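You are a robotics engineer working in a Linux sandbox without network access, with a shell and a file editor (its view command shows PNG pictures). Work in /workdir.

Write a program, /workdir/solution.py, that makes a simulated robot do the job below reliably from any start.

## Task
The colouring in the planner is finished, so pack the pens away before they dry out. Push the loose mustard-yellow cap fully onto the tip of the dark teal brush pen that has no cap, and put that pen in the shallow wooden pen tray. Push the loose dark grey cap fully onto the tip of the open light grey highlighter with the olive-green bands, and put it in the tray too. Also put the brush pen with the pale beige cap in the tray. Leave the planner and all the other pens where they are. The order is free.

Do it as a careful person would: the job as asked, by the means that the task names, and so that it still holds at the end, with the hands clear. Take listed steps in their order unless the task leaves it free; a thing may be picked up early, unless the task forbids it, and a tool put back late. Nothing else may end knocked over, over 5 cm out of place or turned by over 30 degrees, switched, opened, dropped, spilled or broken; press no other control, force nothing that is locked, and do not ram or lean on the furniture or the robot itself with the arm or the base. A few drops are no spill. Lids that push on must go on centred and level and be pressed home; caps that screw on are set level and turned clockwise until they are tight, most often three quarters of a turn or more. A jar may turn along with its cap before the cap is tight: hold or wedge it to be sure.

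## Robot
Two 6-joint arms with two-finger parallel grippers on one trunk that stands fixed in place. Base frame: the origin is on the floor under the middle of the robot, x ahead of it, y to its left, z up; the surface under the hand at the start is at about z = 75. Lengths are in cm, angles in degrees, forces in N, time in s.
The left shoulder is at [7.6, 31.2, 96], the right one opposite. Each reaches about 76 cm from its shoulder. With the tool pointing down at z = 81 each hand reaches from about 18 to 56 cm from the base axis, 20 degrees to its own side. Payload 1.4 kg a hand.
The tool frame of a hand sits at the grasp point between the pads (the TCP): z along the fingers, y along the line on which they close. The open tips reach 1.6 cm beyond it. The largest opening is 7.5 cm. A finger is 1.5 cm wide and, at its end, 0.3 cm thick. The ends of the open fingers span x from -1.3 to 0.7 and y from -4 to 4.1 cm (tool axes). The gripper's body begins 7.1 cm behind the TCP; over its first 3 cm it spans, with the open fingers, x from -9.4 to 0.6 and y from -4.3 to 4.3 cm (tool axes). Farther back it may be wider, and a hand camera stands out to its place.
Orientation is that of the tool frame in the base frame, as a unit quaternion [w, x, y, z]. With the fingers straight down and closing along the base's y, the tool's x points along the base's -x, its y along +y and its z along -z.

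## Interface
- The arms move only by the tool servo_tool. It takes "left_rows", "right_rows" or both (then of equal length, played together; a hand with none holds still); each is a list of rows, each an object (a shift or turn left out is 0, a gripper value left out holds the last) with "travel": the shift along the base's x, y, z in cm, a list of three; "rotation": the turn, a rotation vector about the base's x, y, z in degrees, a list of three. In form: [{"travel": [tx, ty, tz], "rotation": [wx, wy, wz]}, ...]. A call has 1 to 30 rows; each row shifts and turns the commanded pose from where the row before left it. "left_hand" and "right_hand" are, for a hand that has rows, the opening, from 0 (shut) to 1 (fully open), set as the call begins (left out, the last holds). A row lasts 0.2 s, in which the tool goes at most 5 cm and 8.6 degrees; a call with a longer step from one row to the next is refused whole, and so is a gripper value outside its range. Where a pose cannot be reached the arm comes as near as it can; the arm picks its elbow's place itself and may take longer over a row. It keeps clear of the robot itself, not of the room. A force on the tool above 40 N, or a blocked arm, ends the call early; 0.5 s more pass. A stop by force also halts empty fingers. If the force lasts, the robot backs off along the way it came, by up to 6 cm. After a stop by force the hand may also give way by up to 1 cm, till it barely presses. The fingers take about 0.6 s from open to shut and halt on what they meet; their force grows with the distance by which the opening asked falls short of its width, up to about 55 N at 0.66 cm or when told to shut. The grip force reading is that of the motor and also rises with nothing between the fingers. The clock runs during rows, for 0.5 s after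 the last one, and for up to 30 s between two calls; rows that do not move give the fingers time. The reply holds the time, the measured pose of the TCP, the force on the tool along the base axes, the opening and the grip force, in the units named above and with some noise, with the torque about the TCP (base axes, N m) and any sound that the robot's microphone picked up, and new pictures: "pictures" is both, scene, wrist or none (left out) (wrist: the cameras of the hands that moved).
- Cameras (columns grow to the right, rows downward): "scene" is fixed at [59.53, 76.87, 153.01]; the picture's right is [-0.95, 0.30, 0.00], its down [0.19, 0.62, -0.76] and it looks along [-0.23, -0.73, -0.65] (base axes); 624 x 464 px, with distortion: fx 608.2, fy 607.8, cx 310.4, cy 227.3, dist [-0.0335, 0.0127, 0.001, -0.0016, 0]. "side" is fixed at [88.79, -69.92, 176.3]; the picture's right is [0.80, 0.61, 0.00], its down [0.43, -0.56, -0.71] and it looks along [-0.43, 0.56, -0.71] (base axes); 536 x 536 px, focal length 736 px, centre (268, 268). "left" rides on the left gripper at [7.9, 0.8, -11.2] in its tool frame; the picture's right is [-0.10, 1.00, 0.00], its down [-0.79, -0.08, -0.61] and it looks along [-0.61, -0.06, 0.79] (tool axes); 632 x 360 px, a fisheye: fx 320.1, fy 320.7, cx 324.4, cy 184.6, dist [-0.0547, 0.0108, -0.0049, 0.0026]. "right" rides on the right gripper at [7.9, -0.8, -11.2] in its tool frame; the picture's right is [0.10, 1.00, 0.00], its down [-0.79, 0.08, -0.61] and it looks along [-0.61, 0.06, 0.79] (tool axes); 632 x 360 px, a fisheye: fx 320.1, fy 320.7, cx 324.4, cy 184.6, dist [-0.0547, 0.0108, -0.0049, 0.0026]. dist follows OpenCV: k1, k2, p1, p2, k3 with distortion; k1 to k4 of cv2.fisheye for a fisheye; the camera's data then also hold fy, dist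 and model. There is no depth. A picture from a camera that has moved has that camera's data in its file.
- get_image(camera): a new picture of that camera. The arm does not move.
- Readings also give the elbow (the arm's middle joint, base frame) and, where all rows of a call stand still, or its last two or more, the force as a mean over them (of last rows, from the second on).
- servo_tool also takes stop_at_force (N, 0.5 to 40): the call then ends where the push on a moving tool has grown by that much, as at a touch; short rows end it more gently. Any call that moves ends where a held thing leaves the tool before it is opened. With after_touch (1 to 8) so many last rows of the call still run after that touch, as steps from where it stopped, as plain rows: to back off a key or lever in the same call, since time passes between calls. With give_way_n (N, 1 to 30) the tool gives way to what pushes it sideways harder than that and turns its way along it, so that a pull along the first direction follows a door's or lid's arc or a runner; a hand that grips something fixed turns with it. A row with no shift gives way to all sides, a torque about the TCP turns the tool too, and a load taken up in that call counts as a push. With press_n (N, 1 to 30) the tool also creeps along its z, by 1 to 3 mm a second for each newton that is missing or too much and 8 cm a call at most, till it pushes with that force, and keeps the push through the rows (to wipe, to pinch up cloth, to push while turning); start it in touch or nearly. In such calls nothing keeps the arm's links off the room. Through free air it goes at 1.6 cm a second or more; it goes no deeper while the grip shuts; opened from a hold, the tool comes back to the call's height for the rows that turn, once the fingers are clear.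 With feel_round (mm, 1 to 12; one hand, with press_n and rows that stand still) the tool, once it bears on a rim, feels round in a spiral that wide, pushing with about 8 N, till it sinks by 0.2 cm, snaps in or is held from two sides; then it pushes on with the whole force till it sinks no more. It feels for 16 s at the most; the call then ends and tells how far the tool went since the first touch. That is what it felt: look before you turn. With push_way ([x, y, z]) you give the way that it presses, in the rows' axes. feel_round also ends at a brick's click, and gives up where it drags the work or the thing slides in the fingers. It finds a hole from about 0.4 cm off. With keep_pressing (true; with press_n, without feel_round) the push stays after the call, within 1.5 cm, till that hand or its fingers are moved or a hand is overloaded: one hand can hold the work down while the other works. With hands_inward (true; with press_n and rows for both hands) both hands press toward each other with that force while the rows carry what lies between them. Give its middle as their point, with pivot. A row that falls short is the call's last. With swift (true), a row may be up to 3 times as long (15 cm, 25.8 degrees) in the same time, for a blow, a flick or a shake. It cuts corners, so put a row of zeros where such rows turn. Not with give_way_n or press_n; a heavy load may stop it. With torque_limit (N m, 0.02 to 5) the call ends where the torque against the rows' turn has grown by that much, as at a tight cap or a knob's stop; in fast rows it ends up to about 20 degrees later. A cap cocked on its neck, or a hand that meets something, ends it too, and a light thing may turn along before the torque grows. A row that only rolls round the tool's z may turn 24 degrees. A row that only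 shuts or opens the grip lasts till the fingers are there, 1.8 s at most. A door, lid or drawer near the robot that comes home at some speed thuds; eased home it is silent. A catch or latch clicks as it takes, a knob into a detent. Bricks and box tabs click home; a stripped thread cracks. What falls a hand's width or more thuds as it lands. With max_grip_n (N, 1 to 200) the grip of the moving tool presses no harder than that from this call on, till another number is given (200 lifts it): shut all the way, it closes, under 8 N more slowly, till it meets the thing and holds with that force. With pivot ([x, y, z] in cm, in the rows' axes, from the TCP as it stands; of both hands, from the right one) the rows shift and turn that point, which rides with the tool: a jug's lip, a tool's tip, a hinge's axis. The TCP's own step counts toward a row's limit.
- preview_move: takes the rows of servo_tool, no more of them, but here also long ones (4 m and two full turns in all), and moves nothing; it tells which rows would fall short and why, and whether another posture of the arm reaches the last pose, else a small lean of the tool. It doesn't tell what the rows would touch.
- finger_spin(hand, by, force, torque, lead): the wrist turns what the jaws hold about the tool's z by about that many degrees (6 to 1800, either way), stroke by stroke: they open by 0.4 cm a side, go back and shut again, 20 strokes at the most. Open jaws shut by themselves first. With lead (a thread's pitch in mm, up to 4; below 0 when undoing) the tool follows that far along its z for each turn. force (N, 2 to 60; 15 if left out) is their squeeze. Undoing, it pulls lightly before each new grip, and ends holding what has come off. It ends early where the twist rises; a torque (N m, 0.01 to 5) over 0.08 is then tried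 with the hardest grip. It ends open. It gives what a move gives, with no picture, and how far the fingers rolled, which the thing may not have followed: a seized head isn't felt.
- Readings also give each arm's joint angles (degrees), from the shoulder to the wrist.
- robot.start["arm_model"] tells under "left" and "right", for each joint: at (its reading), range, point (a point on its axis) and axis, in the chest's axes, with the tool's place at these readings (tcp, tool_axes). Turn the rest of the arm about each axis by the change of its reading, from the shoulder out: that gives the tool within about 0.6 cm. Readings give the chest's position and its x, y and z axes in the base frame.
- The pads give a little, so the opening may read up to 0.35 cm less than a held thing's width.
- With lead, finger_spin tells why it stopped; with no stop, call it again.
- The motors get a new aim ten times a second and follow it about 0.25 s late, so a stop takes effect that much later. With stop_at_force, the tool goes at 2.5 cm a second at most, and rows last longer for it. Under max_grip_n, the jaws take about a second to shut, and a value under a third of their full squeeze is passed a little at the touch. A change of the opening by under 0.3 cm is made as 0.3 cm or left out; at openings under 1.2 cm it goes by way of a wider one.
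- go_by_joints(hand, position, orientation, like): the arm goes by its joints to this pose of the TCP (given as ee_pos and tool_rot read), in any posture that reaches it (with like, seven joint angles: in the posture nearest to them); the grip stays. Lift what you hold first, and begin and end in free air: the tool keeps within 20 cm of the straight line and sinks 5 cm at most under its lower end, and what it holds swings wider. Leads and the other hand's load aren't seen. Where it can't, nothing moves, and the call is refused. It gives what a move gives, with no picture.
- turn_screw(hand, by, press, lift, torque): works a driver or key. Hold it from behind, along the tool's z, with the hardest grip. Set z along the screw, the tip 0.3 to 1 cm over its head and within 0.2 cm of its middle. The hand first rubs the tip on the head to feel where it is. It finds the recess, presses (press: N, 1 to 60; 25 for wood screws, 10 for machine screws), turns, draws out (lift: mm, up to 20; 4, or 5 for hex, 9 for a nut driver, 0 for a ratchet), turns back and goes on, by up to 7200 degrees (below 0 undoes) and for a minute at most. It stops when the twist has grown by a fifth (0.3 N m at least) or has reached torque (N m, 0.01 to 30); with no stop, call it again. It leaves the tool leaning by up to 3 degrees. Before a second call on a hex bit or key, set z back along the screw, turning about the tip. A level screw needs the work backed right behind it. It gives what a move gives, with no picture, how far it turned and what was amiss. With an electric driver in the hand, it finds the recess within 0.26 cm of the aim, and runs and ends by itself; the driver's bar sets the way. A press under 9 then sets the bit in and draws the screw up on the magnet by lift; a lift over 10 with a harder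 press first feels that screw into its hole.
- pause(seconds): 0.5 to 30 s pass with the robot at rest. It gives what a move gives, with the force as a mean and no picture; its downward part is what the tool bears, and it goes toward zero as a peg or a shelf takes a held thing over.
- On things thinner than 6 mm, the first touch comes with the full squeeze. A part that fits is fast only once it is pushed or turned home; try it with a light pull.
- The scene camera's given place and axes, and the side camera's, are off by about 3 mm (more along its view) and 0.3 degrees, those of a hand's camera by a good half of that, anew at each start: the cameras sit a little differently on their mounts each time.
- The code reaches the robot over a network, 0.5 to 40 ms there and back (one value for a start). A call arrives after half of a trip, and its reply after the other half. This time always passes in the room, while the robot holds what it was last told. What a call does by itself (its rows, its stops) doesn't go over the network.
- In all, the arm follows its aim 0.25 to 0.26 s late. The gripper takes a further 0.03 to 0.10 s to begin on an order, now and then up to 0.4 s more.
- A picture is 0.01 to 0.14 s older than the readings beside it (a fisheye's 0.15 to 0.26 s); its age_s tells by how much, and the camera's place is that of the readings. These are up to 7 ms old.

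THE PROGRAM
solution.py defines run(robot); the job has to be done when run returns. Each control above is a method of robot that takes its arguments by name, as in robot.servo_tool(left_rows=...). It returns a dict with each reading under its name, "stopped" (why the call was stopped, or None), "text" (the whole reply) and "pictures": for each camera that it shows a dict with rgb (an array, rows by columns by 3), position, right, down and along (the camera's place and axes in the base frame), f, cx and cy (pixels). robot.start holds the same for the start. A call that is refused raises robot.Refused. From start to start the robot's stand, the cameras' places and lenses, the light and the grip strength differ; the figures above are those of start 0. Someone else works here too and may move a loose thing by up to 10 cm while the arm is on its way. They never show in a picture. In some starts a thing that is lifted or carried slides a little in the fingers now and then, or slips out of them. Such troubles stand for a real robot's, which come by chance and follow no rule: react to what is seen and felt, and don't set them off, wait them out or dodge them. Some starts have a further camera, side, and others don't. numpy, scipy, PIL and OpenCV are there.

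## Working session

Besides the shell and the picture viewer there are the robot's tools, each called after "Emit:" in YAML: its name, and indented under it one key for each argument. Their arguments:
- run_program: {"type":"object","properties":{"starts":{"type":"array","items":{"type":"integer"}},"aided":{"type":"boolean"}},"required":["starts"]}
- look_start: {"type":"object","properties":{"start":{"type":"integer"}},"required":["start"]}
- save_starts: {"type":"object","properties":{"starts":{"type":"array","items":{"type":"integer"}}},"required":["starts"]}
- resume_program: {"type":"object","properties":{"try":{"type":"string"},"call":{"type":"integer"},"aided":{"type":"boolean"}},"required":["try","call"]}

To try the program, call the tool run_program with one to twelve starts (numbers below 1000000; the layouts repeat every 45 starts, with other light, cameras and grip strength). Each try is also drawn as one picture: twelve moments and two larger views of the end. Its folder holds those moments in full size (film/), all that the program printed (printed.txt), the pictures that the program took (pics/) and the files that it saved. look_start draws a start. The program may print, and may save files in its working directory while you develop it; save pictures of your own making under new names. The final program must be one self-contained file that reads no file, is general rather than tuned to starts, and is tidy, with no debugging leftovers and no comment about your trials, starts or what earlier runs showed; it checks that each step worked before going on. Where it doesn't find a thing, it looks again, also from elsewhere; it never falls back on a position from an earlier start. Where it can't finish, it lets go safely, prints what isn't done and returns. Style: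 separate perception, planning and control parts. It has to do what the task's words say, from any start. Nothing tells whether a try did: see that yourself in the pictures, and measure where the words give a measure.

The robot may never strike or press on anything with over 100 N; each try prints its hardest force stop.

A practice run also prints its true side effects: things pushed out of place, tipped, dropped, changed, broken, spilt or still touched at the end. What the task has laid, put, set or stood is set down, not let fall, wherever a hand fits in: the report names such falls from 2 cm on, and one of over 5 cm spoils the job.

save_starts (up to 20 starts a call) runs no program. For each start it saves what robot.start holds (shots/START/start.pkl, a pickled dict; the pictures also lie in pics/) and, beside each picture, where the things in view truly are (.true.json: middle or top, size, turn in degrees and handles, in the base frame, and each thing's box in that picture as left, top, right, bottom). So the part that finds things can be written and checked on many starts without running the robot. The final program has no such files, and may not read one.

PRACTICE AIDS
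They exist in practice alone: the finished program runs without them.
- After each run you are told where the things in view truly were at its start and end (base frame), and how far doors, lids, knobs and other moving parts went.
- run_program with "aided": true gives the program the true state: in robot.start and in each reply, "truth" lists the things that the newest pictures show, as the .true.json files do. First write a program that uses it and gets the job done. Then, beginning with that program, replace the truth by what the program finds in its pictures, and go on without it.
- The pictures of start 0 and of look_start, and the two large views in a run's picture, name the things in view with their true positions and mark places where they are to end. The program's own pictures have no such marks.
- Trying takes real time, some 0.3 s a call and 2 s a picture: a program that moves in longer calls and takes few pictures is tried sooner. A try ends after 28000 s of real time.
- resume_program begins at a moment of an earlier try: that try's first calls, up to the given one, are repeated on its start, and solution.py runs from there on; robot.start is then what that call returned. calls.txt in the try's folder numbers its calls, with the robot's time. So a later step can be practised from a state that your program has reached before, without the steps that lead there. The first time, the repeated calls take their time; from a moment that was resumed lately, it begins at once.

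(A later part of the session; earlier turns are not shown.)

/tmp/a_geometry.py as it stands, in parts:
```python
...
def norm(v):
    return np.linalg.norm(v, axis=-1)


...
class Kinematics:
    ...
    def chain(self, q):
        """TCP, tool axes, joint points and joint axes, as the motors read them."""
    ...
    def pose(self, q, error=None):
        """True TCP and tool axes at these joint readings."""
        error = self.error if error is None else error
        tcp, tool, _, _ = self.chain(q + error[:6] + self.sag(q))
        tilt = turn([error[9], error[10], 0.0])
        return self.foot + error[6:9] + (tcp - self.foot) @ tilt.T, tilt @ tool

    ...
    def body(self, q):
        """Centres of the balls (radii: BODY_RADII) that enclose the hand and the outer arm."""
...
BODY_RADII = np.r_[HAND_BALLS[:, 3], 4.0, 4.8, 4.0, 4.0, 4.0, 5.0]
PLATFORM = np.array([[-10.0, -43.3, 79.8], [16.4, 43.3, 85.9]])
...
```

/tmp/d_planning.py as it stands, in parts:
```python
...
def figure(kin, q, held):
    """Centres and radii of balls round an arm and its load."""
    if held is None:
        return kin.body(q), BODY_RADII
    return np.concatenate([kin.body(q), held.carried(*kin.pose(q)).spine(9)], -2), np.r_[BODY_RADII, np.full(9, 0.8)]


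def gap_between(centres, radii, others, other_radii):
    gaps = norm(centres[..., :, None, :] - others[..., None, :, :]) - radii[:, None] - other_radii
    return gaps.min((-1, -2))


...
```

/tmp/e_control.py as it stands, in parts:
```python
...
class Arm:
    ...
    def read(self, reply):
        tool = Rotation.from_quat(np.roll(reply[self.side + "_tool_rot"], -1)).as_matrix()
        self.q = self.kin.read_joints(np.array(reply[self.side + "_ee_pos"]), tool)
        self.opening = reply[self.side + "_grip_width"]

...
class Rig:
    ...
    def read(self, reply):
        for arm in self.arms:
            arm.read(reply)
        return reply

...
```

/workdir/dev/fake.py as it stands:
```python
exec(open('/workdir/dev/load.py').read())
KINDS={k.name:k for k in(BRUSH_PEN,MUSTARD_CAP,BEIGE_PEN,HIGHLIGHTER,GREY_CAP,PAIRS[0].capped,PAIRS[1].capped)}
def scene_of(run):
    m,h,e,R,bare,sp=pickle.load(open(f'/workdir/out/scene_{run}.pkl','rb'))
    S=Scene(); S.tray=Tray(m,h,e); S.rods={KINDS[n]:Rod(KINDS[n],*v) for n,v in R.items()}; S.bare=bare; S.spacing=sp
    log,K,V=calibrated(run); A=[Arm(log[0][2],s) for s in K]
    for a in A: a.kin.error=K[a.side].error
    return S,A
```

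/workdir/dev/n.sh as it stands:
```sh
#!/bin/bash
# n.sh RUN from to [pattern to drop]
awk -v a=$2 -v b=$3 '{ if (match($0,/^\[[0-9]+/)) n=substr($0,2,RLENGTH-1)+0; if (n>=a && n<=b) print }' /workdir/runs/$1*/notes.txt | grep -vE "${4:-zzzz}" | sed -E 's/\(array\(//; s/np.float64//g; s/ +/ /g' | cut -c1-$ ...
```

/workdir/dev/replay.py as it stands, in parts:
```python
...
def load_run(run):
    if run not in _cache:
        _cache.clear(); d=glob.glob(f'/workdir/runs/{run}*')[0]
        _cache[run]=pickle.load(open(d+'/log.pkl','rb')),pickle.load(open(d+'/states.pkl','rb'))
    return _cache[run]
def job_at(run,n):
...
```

Emit:
run_program:
  starts: [0]
  aided: true

```text
start 0: the program ran to its end; ended at 148 s after 58 calls; force stops 0; side effects: none; picture: runs/017_start0/film.png
truly, at the start (base frame, cm): ochre brush pen middle [54.0, 21.0, 75.5], turned -90.0 degrees; pen tray top [38.0, 0.0, 75.5], turned -90.0 degrees; olive highlighter middle [38.8, -23.0, 75.5], turned -90.0 degrees; sand brush pen middle [62.4, 16.0, 75.5], turned -114.0 degrees; brick brush pen middle [37.5, -1.7, 76.0], turned -90.0 degrees; mist brush pen middle [37.7, 0.3, 76.0], turned -90.0 degrees; cocoa brush pen middle [37.6, 2.4, 76.0], turned -90.0 degrees; pen tray middle [38.0, 0.0, 75.8], turned -90.0 degrees; sky brush pen middle [37.5, 4.4, 76.0], turned -90.0 degrees; plum brush pen middle [37.7, 6.5, 76.0], turned -90.0 degrees; coral brush pen middle [37.6, 8.5, 76.0], turned -90.0 degrees; brick pen cap middle [45.0, -1.7, 76.1], turned -90.0 degrees; mist pen cap middle [45.2, 0.3, 76.1], turned -90.0 degrees; moss brush pen middle [37.5, 10.6, 76.0], turned -90.0 degrees; cocoa pen cap middle [45.1, 2.4, 76.1], turned -90.0 degrees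; swatch card middle [56.0, 45.0, 75.0], its own corners [[51.6, 49.7, 75.0], [53.1, 39.3, 75.0], [60.4, 40.3, 75.0], [58.9, 50.7, 75.0]], 100% lying open
truly, at the end (base frame, cm): ochre brush pen middle [54.0, 21.0, 75.5], turned -90.0 degrees; pen tray top [38.0, 0.0, 75.5], turned -90.0 degrees; olive highlighter middle [38.8, -23.0, 75.5], turned -90.0 degrees; sand brush pen middle [62.4, 16.0, 75.5], turned -114.0 degrees; moss brush pen middle [37.5, 10.6, 76.0], turned -90.0 degrees; ochre pen cap middle [42.6, 28.0, 75.6], turned -90.0 degrees; coral brush pen middle [37.6, 8.5, 76.0], turned -90.0 degrees; plum brush pen middle [37.7, 6.5, 76.0], turned -90.0 degrees; moss pen cap middle [45.0, 10.6, 76.1], turned -90.0 degrees; sky brush pen middle [37.5, 4.4, 76.0], turned -90.0 degrees; coral pen cap middle [45.1, 8.5, 76.1], turned -90.0 degrees; cocoa brush pen middle [37.6, 2.4, 76.0], turned -90.0 degrees; plum pen cap middle [45.2, 6.5, 76.1], turned -90.0 degrees; sky pen cap middle [45.0, 4.4, 76.1], turned -90.0 degrees; mist brush pen middle [37.7, 0.3, 76.0], turned -90.0 degrees; pen tray middle [38.0, 0.0, 75.8], turned -90.0 degrees
steps: lag
1 [0.23 0.75 0.27 0.03 0.44 0.39]
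2 [0.24 0.78 0.37 0.21 0.47 0.42]
3 [0.24 0.62 0.41 0.29 0.58 0.36]
4 [ 0.19  0.47  0.09 -0.15  0.01  0.27]
5 [ 0.25  0.53  0.08 -0.16  0.12  0.44]
6 [ 0.23  0.53  0.17 -0.12  0.23  0.32]
7 [0.26 0.6  0.28 0.03 0.28 0.37]
8 [0.34 0.67 0.34 0.1  0.36 0.44]
9 [0.19 0.76 0.4  0.18 0.46 0.27]
10 [ 0.13  0.65  0.25  0.1   0.32 -0.02]
11 [ 0.18  0.6   0.06 -0.04  0.41  0.19]
12 [0.18 0.73 0.2  0.08 0.43 0.21]
rows 2 mean [0.17 0.71 0.02 0.3  0.38 0.3 ] std [0.07 0.12 0.27 0.27 0.1  0.14]
rows 6 mean [ 0.26  0.56  0.13 -0.02  0.53  0.35] std [0.05 0.16 0.23 0.31 0.11 0.14]
rows 18 mean [0.33 0.61 0.46 0.05 0.47 0.31] std [0.1  0.07 0.16 0.11 0.21 0.17]
single 0 [0.36 0.27 0.45 0.32] others std [0.07 0.03 0.23 0.15 0.11 0.1 ]
single 1 [0.9  0.86 0.68 0.65] others std [0.05 0.11 0.12 0.21 0.11 0.04]
single 2 [0.36 1.03 0.94 0.57] others std [0.02 0.03 0.27 0.18 0.1  0.12]
single 3 [-0.1   0.97  0.84  0.54] others std [0.03 0.01 0.08 0.42 0.09 0.06]
single 4 [0.74 0.76 0.95 0.53] others std [0.04 0.06 0.17 0.27 0.15 0.08]
single 5 [0.7  0.87 0.72 0.64] others std [0.02 0.02 0.08 0.18 0.05 0.09]
creep [-0.    0.03 -0.05  0.03 -0.   -0.  ]
creep [-0.    0.03 -0.05  0.03 -0.   -0.  ]
creep [ 0.01  0.04 -0.08  0.03  0.    0.01]
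```

```bash
cd /workdir; W=190 dev/n.sh 015_start0 160 231 "glide" | grep -v "^ " | cut -c1-175
```

```text
[162 t359] spot mustard cap mid [34.07 17.96 75.61] hd -20.6 rise 0.0 sure 1.00 moved [-0.01 0.04 -0. ] T [34.2, 17.7, 75.6]), -110.0, 91)
[168 t370] load mustard cap mid [34.33 17.95 79.49] hd -20.3 rise -0.0 sup 1.00 [2.4] 2 back 4.00>4.15 T [34.3, 17.8, 79.2]), -110.0, 91)
[168 t370] width 1.14
[168 t370] TAKE open brush pen left back 4.9 way [1. 0. 0.]
[171 t382] spot open brush pen mid [46.14 26.36 75.5 ] hd -100.5 rise -0.0 sure 1.00 moved [0.05 0.23 0. ] T [46. , 26.1, 75.5]), 170.0, 90)
[173 t385] spot open brush pen mid [46.15 26.45 75.5 ] hd -100.4 rise -0.0 sure 1.00 moved [0.01 0.09 0. ] T [46. , 26.1, 75.5]), 170.0, 90)
[179 t396] load open brush pen mid [46.12 26.5 79.57] hd -100.7 rise 0.1 sup 1.00 [2.6] 1 back 4.90>4.92 T [46. , 26.1, 79.6]), 170.0, 90)
[179 t396] width 0.88
[179 t396] MEET left [ 37. -24. 82.] 75.0 -0.26 [-70. 0.]
[182 t410] MSG None None ['right hand out of reach, approached as far as the arm can: row 10 (row 10: the arm would meet the other arm; short by 1.9 cm and 5.0 degrees)']
[182 t410] TROUBLE a move was cut short: out of reach
[182 t410] survey Tray(middle=array([38.1, 0. ]), heading=(-0.04502416022622535), edge=(-2.2000000000000353)) 
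[182 t410] MEET left [ 37. -24. 82.] 75.0 -0.26 [-70. 0.]
[186 t421] load open brush pen mid [ 34.3 -32.97 84.48] hd 74.2 rise -15.0 sup 1.00 [2.2] 1 back 4.92>4.59 T [ 34.8, -32.9, 84.1]), 21.0, 102)
[186 t421] face open brush pen mid [ 34.34 -32.96 84.55] hd 74.5 rise -15.6 sup 1.00 [2.2 0. ] moved [-0. -0.01 -0. ] [ 1. -0.02 -0. ] T [ 34.8, -32.9, 84.1]), 21.0, 102)
[186 t421] load mustard cap mid [ 37.94 -19.11 80.6 ] hd -106.3 rise 14.3 sup 1.00 [2.4] 2 back 4.15>4.17 T [ 38.2, -19.3, 80.4]), 161.0, 104)
[186 t421] face mustard cap mid [ 37.94 -19.11 80.6 ] hd -106.6 rise 14.3 sup 1.00 [2.4 0. ] moved [-0. 0. -0.] [ 1. 0.01 -0. ] T [ 38.2, -19.3, 80.4]), 161.0, 104)
[186 t421] SIGHT False gap 3.50 miss 0.27 skew 1.6
[190 t427] load open brush pen mid [ 34.7 -32.39 84.13] hd 74.8 rise -14.9 sup 1.00 [2.4] 1 back 4.59>4.59 T [ 35.3, -32.2, 83.6]), 21.0, 101)
[190 t427] face open brush pen mid [ 34.12 -32.15 84.41] hd 74.8 rise -15.0 sup 1.00 [2. 0.4] moved [ 0. 0.04 -0.68] [ 1. -0.02 0. ] T [ 35.3, -32.2, 83.6]), 21.0, 101)
[190 t427] load mustard cap mid [ 38.07 -20.48 80.7 ] hd -105.1 rise 14.7 sup 1.00 [2.4] 2 back 4.17>4.20 T [ 38.3, -20.6, 80.5]), 163.0, 105)
[190 t427] face mustard cap mid [ 38.07 -20.5 80.64] hd -105.2 rise 14.7 sup 1.00 [2.4 0.4] moved [-0. 0. 0.07] [ 1. 0.01 -0. ] T [ 38.3, -20.6, 80.5]), 163.0, 105)
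[190 t427] SIGHT True gap 1.49 miss 0.89 skew 0.3
[192 t430] load open brush pen mid [ 34.18 -31.95 84.37] hd 74.8 rise -15.1 sup 1.00 [2.2] 1 back 4.59>4.82 T [ 35.3, -32.2, 83.7]), 21.0, 101)
[192 t430] face open brush pen mid [ 34.2 -31.96 84.36] hd 75.1 rise -14.9 sup 1.00 [2.2 0.6] moved [ 0. -0. -0.02] [ 1. -0.02 -0. ] T [ 35.3, -32.2, 83.7]), 21.0, 101)
[192 t430] load mustard cap mid [ 37.26 -20.33 81.15] hd -105.0 rise 15.2 sup 1.00 [2.4] 2 back 4.20>4.16 T [ 37.5, -20.5, 81. ]), 162.0, 105)
[192 t430] face mustard cap mid [ 37.25 -20.33 81.12] hd -104.8 rise 15.2 sup 1.00 [2.4 0.8] moved [0. 0. 0.02] [ 1. 0.01 -0. ] T [ 37.5, -20.5, 81. ]), 162.0, 105)
[192 t430] SIGHT True gap 1.10 miss 0.04 skew 0.3
[196 t436] load open brush pen mid [ 34.2 -31.96 84.41] hd 75.0 rise -15.1 sup 1.00 [2.2] 1 back 4.82>4.83 T [ 35.3, -32.2, 83.7]), 21.0, 101)
[196 t436] face open brush pen mid [ 34.38 -32.02 84.37] hd 76.1 rise -15.0 sup 1.00 [2.2 1. ] moved [ 0. -0.01 0.05] [ 1. -0.02 -0.02] T [ 35.3, -32.2, 83.7]), 21.0, 101)
[196 t436] load mustard cap mid [ 37.19 -20.83 81.29] hd -104.9 rise 15.0 sup 1.00 [2.4] 2 back 4.16>4.14 T [ 37.4, -21. , 81.2]), 162.0, 105)
[196 t436] face mustard cap mid [ 37.19 -20.82 81.33] hd -105.0 rise 15.1 sup 1.00 [2.4 1.2] moved [-0. -0. -0.04] [ 1. 0.01 -0. ] T [ 37.4, -21. , 81.2]), 162.0, 105)
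[196 t436] SIGHT True gap 0.58 miss 0.05 skew 1.1
[200 t442] face open brush pen mid [ 35.01 -32.23 84.09] hd 81.2 rise -12.5 sup 1.00 [2.2 2.4] moved [-0. 0.01 -0.04] [ 0.99 -0.01 -0.12] T [ 35.3, -32.3, 83.7]), 21.0, 101)
[200 t442] face mustard cap mid [ 36.76 -22.11 81.45] hd -103.3 rise 17.9 sup 1.00 [2.4 2.2] moved [ 0. -0.01 0.03] [ 1. 0. -0.06] T [ 36.9, -22.2, 81.4]), 164.0, 105)
[200 t442] SIGHT True gap -0.74 miss 0.13 skew 6.9
[203 t447] face open brush pen mid [ 35.03 -32.23 84.08] hd 81.2 rise -12.4 sup 1.00 [2.4 2.4] moved [0. 0. 0.02] [ 0.99 -0.01 -0.12] T [ 35.3, -32.3, 83.7]), 21.0, 101)
[203 t447] face mustard cap mid [ 36.61 -21.85 81.83] hd -99.9 rise 9.8 sup 0.83 [2.4 1.4] moved [-0. 0.03 -0.02] [ 1. 0.02 -0.01] T [ 36.8, -22. , 81.7]), 170.0, 99)
[203 t447] SIGHT True gap -0.61 miss 0.09 skew 2.8
[206 t451] face open brush pen mid [ 35. -32.2 84.12] hd 81.2 rise -12.5 sup 1.00 [2.2 2.4] moved [-0.01 -0.02 -0.06] [ 0.99 -0.01 -0.12] T [ 35.3, -32.3, 83.8]), 21.0, 101)
[206 t451] face mustard cap mid [ 36.63 -22.01 81.79] hd -98.8 rise 12.5 sup 0.83 [2.4 1.4] moved [-0. 0.01 -0.01] [ 1. 0.02 -0.01] T [ 36.8, -22.2, 81.6]), 170.0, 102)
[206 t451] SIGHT True gap -0.77 miss 0.07 skew 0.0
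[208 t455] TROUBLE the mustard cap does not go over the tip
[210 t460] survey Tray(middle=array([38.1, 0. ]), heading=(-0.04502416022622535), edge=(-2.2000000000000353)) 
[210 t460] MEET left [ 37. -24. 82.] 75.0 -0.26 [-70. 0.]
[214 t472] load open brush pen mid [ 34.29 -32.5 84.2 ] hd 73.8 rise -14.5 sup 1.00 [2.6] 1 back 4.87>4.92 T [ 34.2, -32.5, 84.1]), 19.0, 105)
[214 t472] face open brush pen mid [ 34.3 -32.5 84.22] hd 73.8 rise -14.6 sup 1.00 [2.6 0. ] moved [ 0. -0. -0.] [ 1. 0. -0.] T [ 34.2, -32.5, 84.1]), 19.0, 105)
[214 t472] load mustard cap mid [ 37.8 -19.36 80.67] hd -106.5 rise 14.4 sup 1.00 [2.4] 2 back 4.14>4.19 T [ 38. , -19.5, 80.5]), 161.0, 104)
[214 t472] face mustard cap mid [ 37.8 -19.37 80.67] hd -106.8 rise 14.4 sup 1.00 [2.4 0. ] moved [-0. 0. -0.] [ 1. 0.02 -0. ] T [ 38. , -19.5, 80.5]), 161.0, 104)
[214 t472] SIGHT False gap 2.70 miss 0.32 skew 0.6
[218 t478] load open brush pen mid [ 34.8 -32.36 84.43] hd 75.0 rise -15.2 sup 1.00 [2.6] 1 back 4.92>4.93 T [ 34.8, -32.4, 84.3]), 22.0, 106)
[218 t478] face open brush pen mid [ 34.86 -32.38 84.41] hd 75.1 rise -15.3 sup 1.00 [2.6 0.2] moved [ 0. -0.01 0.07] [ 1. -0. -0.] T [ 34.8, -32.4, 84.3]), 22.0, 106)
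[218 t478] load mustard cap mid [ 38.01 -20.46 81.05] hd -105.1 rise 15.1 sup 1.00 [2.4] 2 back 4.19>4.22 T [ 38.2, -20.5, 80.8]), 163.0, 105)
[218 t478] face mustard cap mid [ 38.01 -20.46 81.05] hd -105.3 rise 15.1 sup 0.92 [2.4 0. ] moved [-0. 0. -0.] [ 1. 0.02 -0. ] T [ 38.2, -20.5, 80.8]), 163.0, 105)
[218 t478] SIGHT False gap 1.43 miss 0.04 skew 0.4
[221 t483] load open brush pen mid [ 34.86 -32.41 84.43] hd 75.1 rise -15.3 sup 1.00 [2.6] 1 back 4.93>4.90 T [ 34.8, -32.4, 84.3]), 22.0, 106)
[221 t483] face open brush pen mid [ 34.8 -32.39 84.45] hd 74.6 rise -15.5 sup 1.00 [2.6 1. ] moved [ 0. 0. -0.] [ 1. -0. 0.01] T [ 34.8, -32.4, 84.3]), 22.0, 106)
[221 t483] load mustard cap mid [ 37.8 -21.23 81.23] hd -104.9 rise 15.1 sup 1.00 [2.4] 2 back 4.22>4.22 T [ 38. , -21.3, 81. ]), 163.0, 105)
[221 t483] face mustard cap mid [ 37.78 -21.24 81.15] hd -104.5 rise 15.5 sup 1.00 [2.6 1. ] moved [-0. 0. 0.07] [ 1. 0.01 -0.01] T [ 38. , -21.3, 81. ]), 163.0, 105)
[221 t483] SIGHT True gap 0.64 miss 0.11 skew 0.8
[225 t489] face open brush pen mid [ 34.47 -32.25 84.59] hd 71.7 rise -16.6 sup 1.00 [2.6 2.4] moved [-0. -0.01 0.02] [ 1. -0. 0.06] T [ 34.8, -32.4, 84.3]), 22.0, 106)
[225 t489] face mustard cap mid [ 37.49 -22.52 81.42] hd -105.3 rise 17.4 sup 1.00 [2.6 2. ] moved [ 0. -0.04 0.04] [ 1. 0.01 -0.04] T [ 37.7, -22.6, 81.3]), 162.0, 105)
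[225 t489] SIGHT True gap -0.68 miss 0.12 skew 3.0
[228 t494] face open brush pen mid [ 34.49 -32.26 84.6 ] hd 71.8 rise -16.6 sup 1.00 [2.4 2.2] moved [-0. -0. 0.02] [ 1. -0. 0.06] T [ 34.8, -32.4, 84.3]), 22.0, 106)
[228 t494] face mustard cap mid [ 37.7 -22.59 81.57] hd -108.6 rise 16.1 sup 1.00 [2.6 2. ] moved [-0. 0.02 -0. ] [ 1. 0.02 -0.04] T [ 37.9, -22.7, 81.5]), 159.0, 104)
[228 t494] SIGHT True gap -0.73 miss 0.01 skew 0.6
[231 t500] threaded gap -3.45 miss 0.14 skew 0.3
```

```bash
cd /workdir; W=170 dev/n.sh 015_start3 228 246 "face|load" | grep -v "^ "; python - <<'E'
exec(open('/workdir/dev/replay.py').read())
src=open('/workdir/dev/t40.py').read().split("if __name__")[0]; exec(src)
for run,ns in (('015_start3',(236,237,243)),('015_start9',(226,229)),('015_start0',(182,))):
  log,_=load_run(run)
  for n in ns:
    J,V=job_at(run,n); o=log[n][2]
    print(run,n,[l[40:] for l in o['text'].split('\n') if 'would' in l])
    for a in J.rig.arms:
        b=a.kin.body(a.q); g=norm(np.maximum(np.maximum(PLATFORM[0]-b,b-PLATFORM[1]),0))-BODY_RADII
        print('  ',a.side,a.q.round(0),'tcp',a.pose[0],'elbow',o[a.side+'_elbow'],'plat gap',g.min().round(1),g.argmin(),'F',o[a.side+'_contact_force'])
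    A,B=J.rig.arms; ba,bb=A.kin.body(A.q),B.kin.body(B.q); G=norm(ba[:,None]-bb)-BODY_RADII[:,None]-BODY_RADII
    print('   arms gap',G.min().round(1),np.unravel_index(G.argmin(),G.shape), 'with loads',gap_between(*figure(A.kin,A.q,A.held),*figure(B.kin,B.q,B.held)).round(1))
print(J.rig.arms[0].kin.low,J.rig.arms[0].kin.high)
E
```

```text
[229 t514] glide right [ 0.03 -0.02 0.15]
[230 t515] SIGHT True gap -0.74 miss 0.14 skew 2.3
[231 t517] glide right [ 0.09 -0.21 -0.03]
[232 t519] glide right [ 0.04 -0.17 -0. ]
[233 t521] glide right [ 0.04 -0.07 0.03]
[233 t521] threaded gap -3.47 miss 0.06 skew 0.1
[234 t523] press 3.0 gap -3.90 miss 0.20 skew 0.6 [] strain 2.7 2.7
[235 t524] press 7.0 gap -4.16 miss 0.31 skew 1.1 [] strain 6.3 6.4
[236 t526] press 10.0 gap -4.40 miss 0.41 skew 1.4 [] strain 9.1 9.2
[237 t527] MSG None None ["left hand out of reach, approached as far as the arm can: row 2 (row 2: the arm would meet the robot's body; short by 0.8 cm and 1.0 degrees)"]
[237 t527] TROUBLE a move was cut short: out of reach
[238 t530] glide right [0.3 2.86 1.71]
[239 t534] glide right [1.45 2.92 1.65]
[240 t537] glide right [3.1 2.69 1.74]
[241 t540] glide right [2.04 2.7 0.91]
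[241 t540] survey Tray(middle=array([32.99, 0. ]), heading=(0.4342870778537129), edge=(-2.2000000000000353)) 
[241 t540] MEET left [ 34. -24. 82.] -135.0 -0.26 [50. 40.]
[242 t546] MSG stopped in row 22 (right hand): the held thing left the tool; the commanded pose is now the measured one None ['stopped in row 22 (right hand): the held th
[242 t546] TROUBLE a move was cut short: stopped in row 22 (right hand): the held thing left the tool; the commanded pose is now the measured one
[243 t547] MSG None None ["left hand out of reach, approached as far as the arm can: row 1 (row 1: the arm would meet the robot's body; short by 2.4 cm and 4.0 degrees)"]
[243 t547] TROUBLE a move was cut short: out of reach
015_start3 236 []
   left [ 65.  56.  90. -30. 124.  90.] tcp [ 38.04 -25.42  83.65] elbow [16.32, 8.4, 110.71] plat gap 4.2 7 F [4.4, 7.1, 1.1]
   right [-16.  30. 110.  58.  75.  98.] tcp [ 37.08 -30.17  82.54] elbow [20.62, -34.3, 118.79] plat gap 14.0 6 F [-4.6, -6.2, -3.4]
   arms gap 3.0 (np.int64(0), np.int64(0)) with loads -1.2
015_start3 237 ["r as the arm can: row 2 (row 2: the arm would meet the robot's body; short by 0.8 cm and 1.0 degrees)"]
   left [ 65.  56.  90. -30. 123.  90.] tcp [ 38.02 -25.44  83.65] elbow [16.32, 8.4, 110.71] plat gap 4.2 7 F [4.7, 6.5, 1.3]
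   right [-17.  30. 110.  58.  75.  98.] tcp [ 37.15 -30.17  82.57] elbow [20.62, -34.3, 118.79] plat gap 14.1 6 F [-3.6, -7.5, -3.0]
   arms gap 2.9 (np.int64(0), np.int64(0)) with loads -1.1
015_start3 243 ["r as the arm can: row 1 (row 1: the arm would meet the robot's body; short by 2.4 cm and 4.0 degrees)"]
   left [ 68.  56.  89. -30. 113.  90.] tcp [ 32.17 -29.78  84.4 ] elbow [14.9, 7.89, 110.81] plat gap -1.0 7 F [-0.6, 3.0, 1.0]
   right [-22.  43.  88.  70.  79.   5.] tcp [ 35.82 -37.78  83.08] elbow [24.58, -37.42, 115.3] plat gap 16.1 7 F [0.8, -0.2, 0.1]
   arms gap 6.3 (np.int64(0), np.int64(0)) with loads 1.6
015_start9 226 ['r as the arm can: row 11 (row 11: the arm would meet the other arm; short by 0.4 cm and 1.0 degrees)']
   left [  3.  56.  57.  74.  87. -29.] tcp [48.49 29.52 83.  ] elbow [29.91, 28.91, 110.6] plat gap 22.7 16 F [-9.8, 0.9, -0.7]
   right [ 75.  64.  65.   0. 129. -55.] tcp [35.   25.58 83.37] elbow [12.79, -5.21, 107.61] plat gap 3.8 10 F [-0.9, -2.4, 1.2]
   arms gap 7.1 (np.int64(16), np.int64(11)) with loads 7.1
015_start9 229 ['r as the arm can: row 11 (row 11: the arm would meet the other arm; short by 0.9 cm and 2.0 degrees)']
   left [  2.  57.  59.  72.  87. -30.] tcp [48.14 29.55 81.99] elbow [29.98, 29.0, 110.58] plat gap 22.6 16 F [2.0, 0.5, 0.4]
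   right [ 75.  64.  65.  -0. 129. -55.] tcp [34.98 25.53 83.3 ] elbow [12.81, -5.21, 107.49] plat gap 3.7 10 F [0.9, 1.7, 1.0]
   arms gap 7.2 (np.int64(16), np.int64(11)) with loads 7.2
015_start0 182 ['ar as the arm can: row 10 (row 10: the arm would meet the other arm; short by 1.9 cm and 5.0 degrees)']
   left [ 76.  77.  42.   6. 141. -40.] tcp [ 34.75 -27.9   83.89] elbow [12.59, 3.11, 101.9] plat gap 1.9 10 F [-4.8, 16.0, 3.9]
   right [ -2.  50.  72.  62.  94. -24.] tcp [ 46.41 -34.06  81.54] elbow [28.28, -30.7, 112.8] plat gap 21.9 7 F [-8.5, 1.2, 0.3]
   arms gap 8.8 (np.int64(5), np.int64(7)) with loads 7.1
[-148.    -88.     28.77  -88.     17.   -118.  ] [173. 118. 160.  88. 163. 118.]
```

View /workdir/runs/015_start3/film.png

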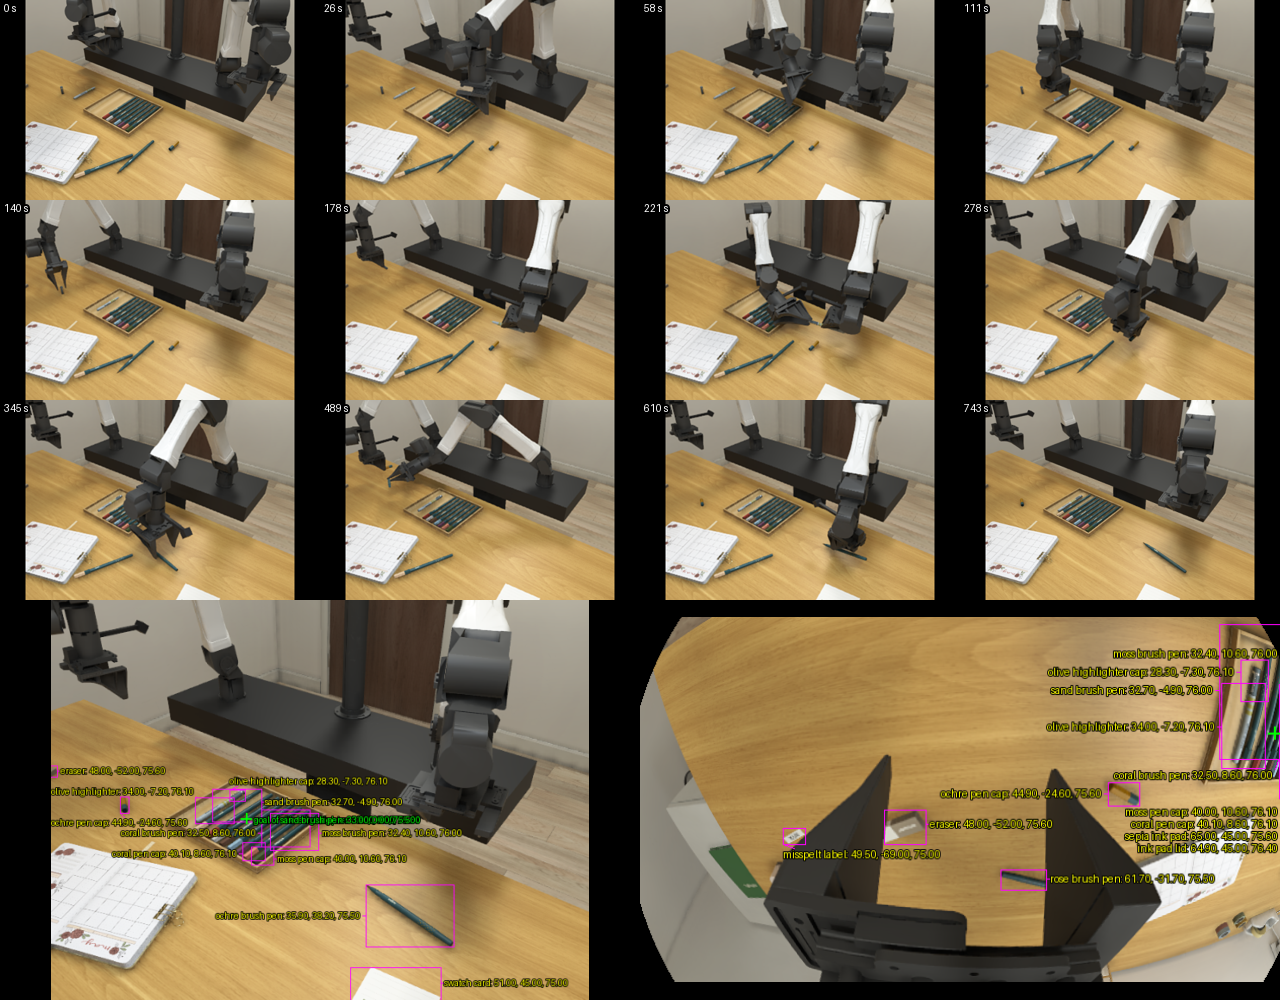

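```bash
cd /workdir; python - <<'E'
exec(open('/workdir/dev/replay.py').read())
for run,ns in (('015_start9',(226,229)),('015_start0',(182,)),('015_start9',(250,256)),('015_start2',(200,203)),('015_start0',(225,))):
  log,_=load_run(run)
  for n in ns:
    J,V=job_at(run,n); o=log[n][2]
    out=[]
    for A,B in (J.rig.arms,J.rig.arms[::-1]):
        _,_,p,_=A.kin.chain(A.q); up=np.array([p[1]+s*(p[2]-p[1]) for s in np.linspace(0,1,9)])
        G=norm(up[:,None]-B.kin.body(B.q))-BODY_RADII
        out.append((A.side,G.min().round(1),*map(int,np.unravel_index(G.argmin(),G.shape)),p[1],p[2]))
    print(run,n,out)
E
sed -n 60,100p dev/dry.py; cat dev/fake.py
```

```text
015_start9 226 [('left', np.float64(3.9), 4, 11, array([ 8.01, 29.9 , 95.99]), array([ 29.95,  28.89, 110.63])), ('right', np.float64(32.9), 8, 16, array([  6.54, -28.07,  95.99]), array([ 12.86,  -5.2 , 107.54]))]
015_start9 229 [('left', np.float64(3.9), 4, 11, array([ 8.01, 29.91, 95.99]), array([ 30.01,  28.95, 110.55])), ('right', np.float64(33.0), 8, 16, array([  6.53, -28.07,  95.99]), array([ 12.85,  -5.2 , 107.56]))]
015_start0 182 [('left', np.float64(33.1), 8, 16, array([ 6.46, 28.02, 95.99]), array([ 12.61,   3.05, 101.92])), ('right', np.float64(3.9), 3, 11, array([  7.98, -30.09,  95.99]), array([ 28.29, -30.71, 112.83]))]
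015_start9 250 [('left', np.float64(8.7), 2, 11, array([ 7.9 , 29.33, 95.99]), array([ 22.47,  24.23, 117.4 ])), ('right', np.float64(27.1), 8, 16, array([  6.53, -28.07,  95.99]), array([ 12.97,  -4.6 , 106.19]))]
015_start9 256 [('left', np.float64(9.3), 2, 11, array([ 7.9 , 29.34, 95.99]), array([ 22.65,  24.19, 117.27])), ('right', np.float64(27.1), 8, 16, array([  6.55, -28.08,  95.99]), array([ 13.23,  -4.63, 106.1 ]))]
015_start2 200 [('left', np.float64(10.0), 2, 11, array([ 7.85, 29.21, 95.99]), array([ 22.68,  22.84, 116.88])), ('right', np.float64(26.3), 8, 16, array([  6.62, -28.1 ,  95.99]), array([ 14.38,  -4.22, 104.15]))]
015_start2 203 [('left', np.float64(10.1), 2, 11, array([ 7.85, 29.21, 95.99]), array([ 22.77,  22.84, 116.82])), ('right', np.float64(26.3), 8, 16, array([  6.62, -28.1 ,  95.99]), array([ 14.45,  -4.25, 104.15]))]
015_start0 225 [('left', np.float64(24.8), 8, 14, array([ 6.46, 28.02, 95.99]), array([ 12.65,   2.99, 101.64])), ('right', np.float64(6.3), 2, 12, array([  7.77, -29.14,  95.99]), array([ 22.09, -22.13, 117.03]))]
    if f>=14 and not W.snapped:
        s.rig.heard.append('snap'); W.snapped=True; a=W.arms[s.pen_arm.side]; a.held=Rod(s.pair.capped,a.held.at(s.pair.depth-s.pair.cap.length),a.held.way)
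Capping.press=press
def pre(cls,name,f):
    g=getattr(cls,name); setattr(cls,name,lambda *a,**k:(f(*a,**k),g(*a,**k))[1])
def on_take(s,h):
    JOB.lasthold=h; r=s.scene.rods[h.held.kind]; print(W.calls,'take',h.held.kind.name,h.arm.side,f'back {h.held.pad_place:.1f}',h.held.way,'at',r.middle)
    if W.moves and W.rng.random()<0.3:
        for _ in range(50):
            d=direction(W.rng.uniform(0,360))*W.rng.uniform(4,10); m=Rod(r.kind,r.front+d,r.way)
            if s.scene.room(m.spine(),r.kind).min()>1.5 and m.middle[0]<r.middle[0]+3: W.rods[r.kind]=m; W.moves-=1; print('   MOVED',d); break
pre(Handling,'take',on_take)
pre(Handling,'put',lambda s,a,p:print(W.calls,'put',a.side,p.middle,heading_of(p.way).round()))
pre(Capping,'carry_out',lambda s:print(W.calls,'meet',s.pen_arm.side,s.meeting.tip,heading_of(s.meeting.way).round(),s.meeting.way[2].round(2),np.array(s.meeting.rolls),[np.abs(a.kin.strain(a.kin.joints(*s.meeting.pose(a.held,r)),15*s.meeting.push(r),s.meeting.tip)).max().round() for r,a in enumerate(s.arms)]))
pre(Job,'work',lambda s:globals().__setitem__('JOB',s))
for spec in sys.argv[1:]:
    lay,seed=(list(map(int,spec.split(':')))+[0])[:2]; W=World(lay,seed); t=time.time(); print('== layout',lay,'seed',seed); run(W); print('calls',W.calls,W.worst,'cpu',round(time.time()-t))
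exec(open('/workdir/dev/load.py').read())
KINDS={k.name:k for k in(BRUSH_PEN,MUSTARD_CAP,BEIGE_PEN,HIGHLIGHTER,GREY_CAP,PAIRS[0].capped,PAIRS[1].capped)}
def scene_of(run):
    m,h,e,R,bare,sp=pickle.load(open(f'/workdir/out/scene_{run}.pkl','rb'))
    S=Scene(); S.tray=Tray(m,h,e); S.rods={KINDS[n]:Rod(KINDS[n],*v) for n,v in R.items()}; S.bare=bare; S.spacing=sp
    log,K,V=calibrated(run); A=[Arm(log[0][2],s) for s in K]
    for a in A: a.kin.error=K[a.side].error
    return S,A
```

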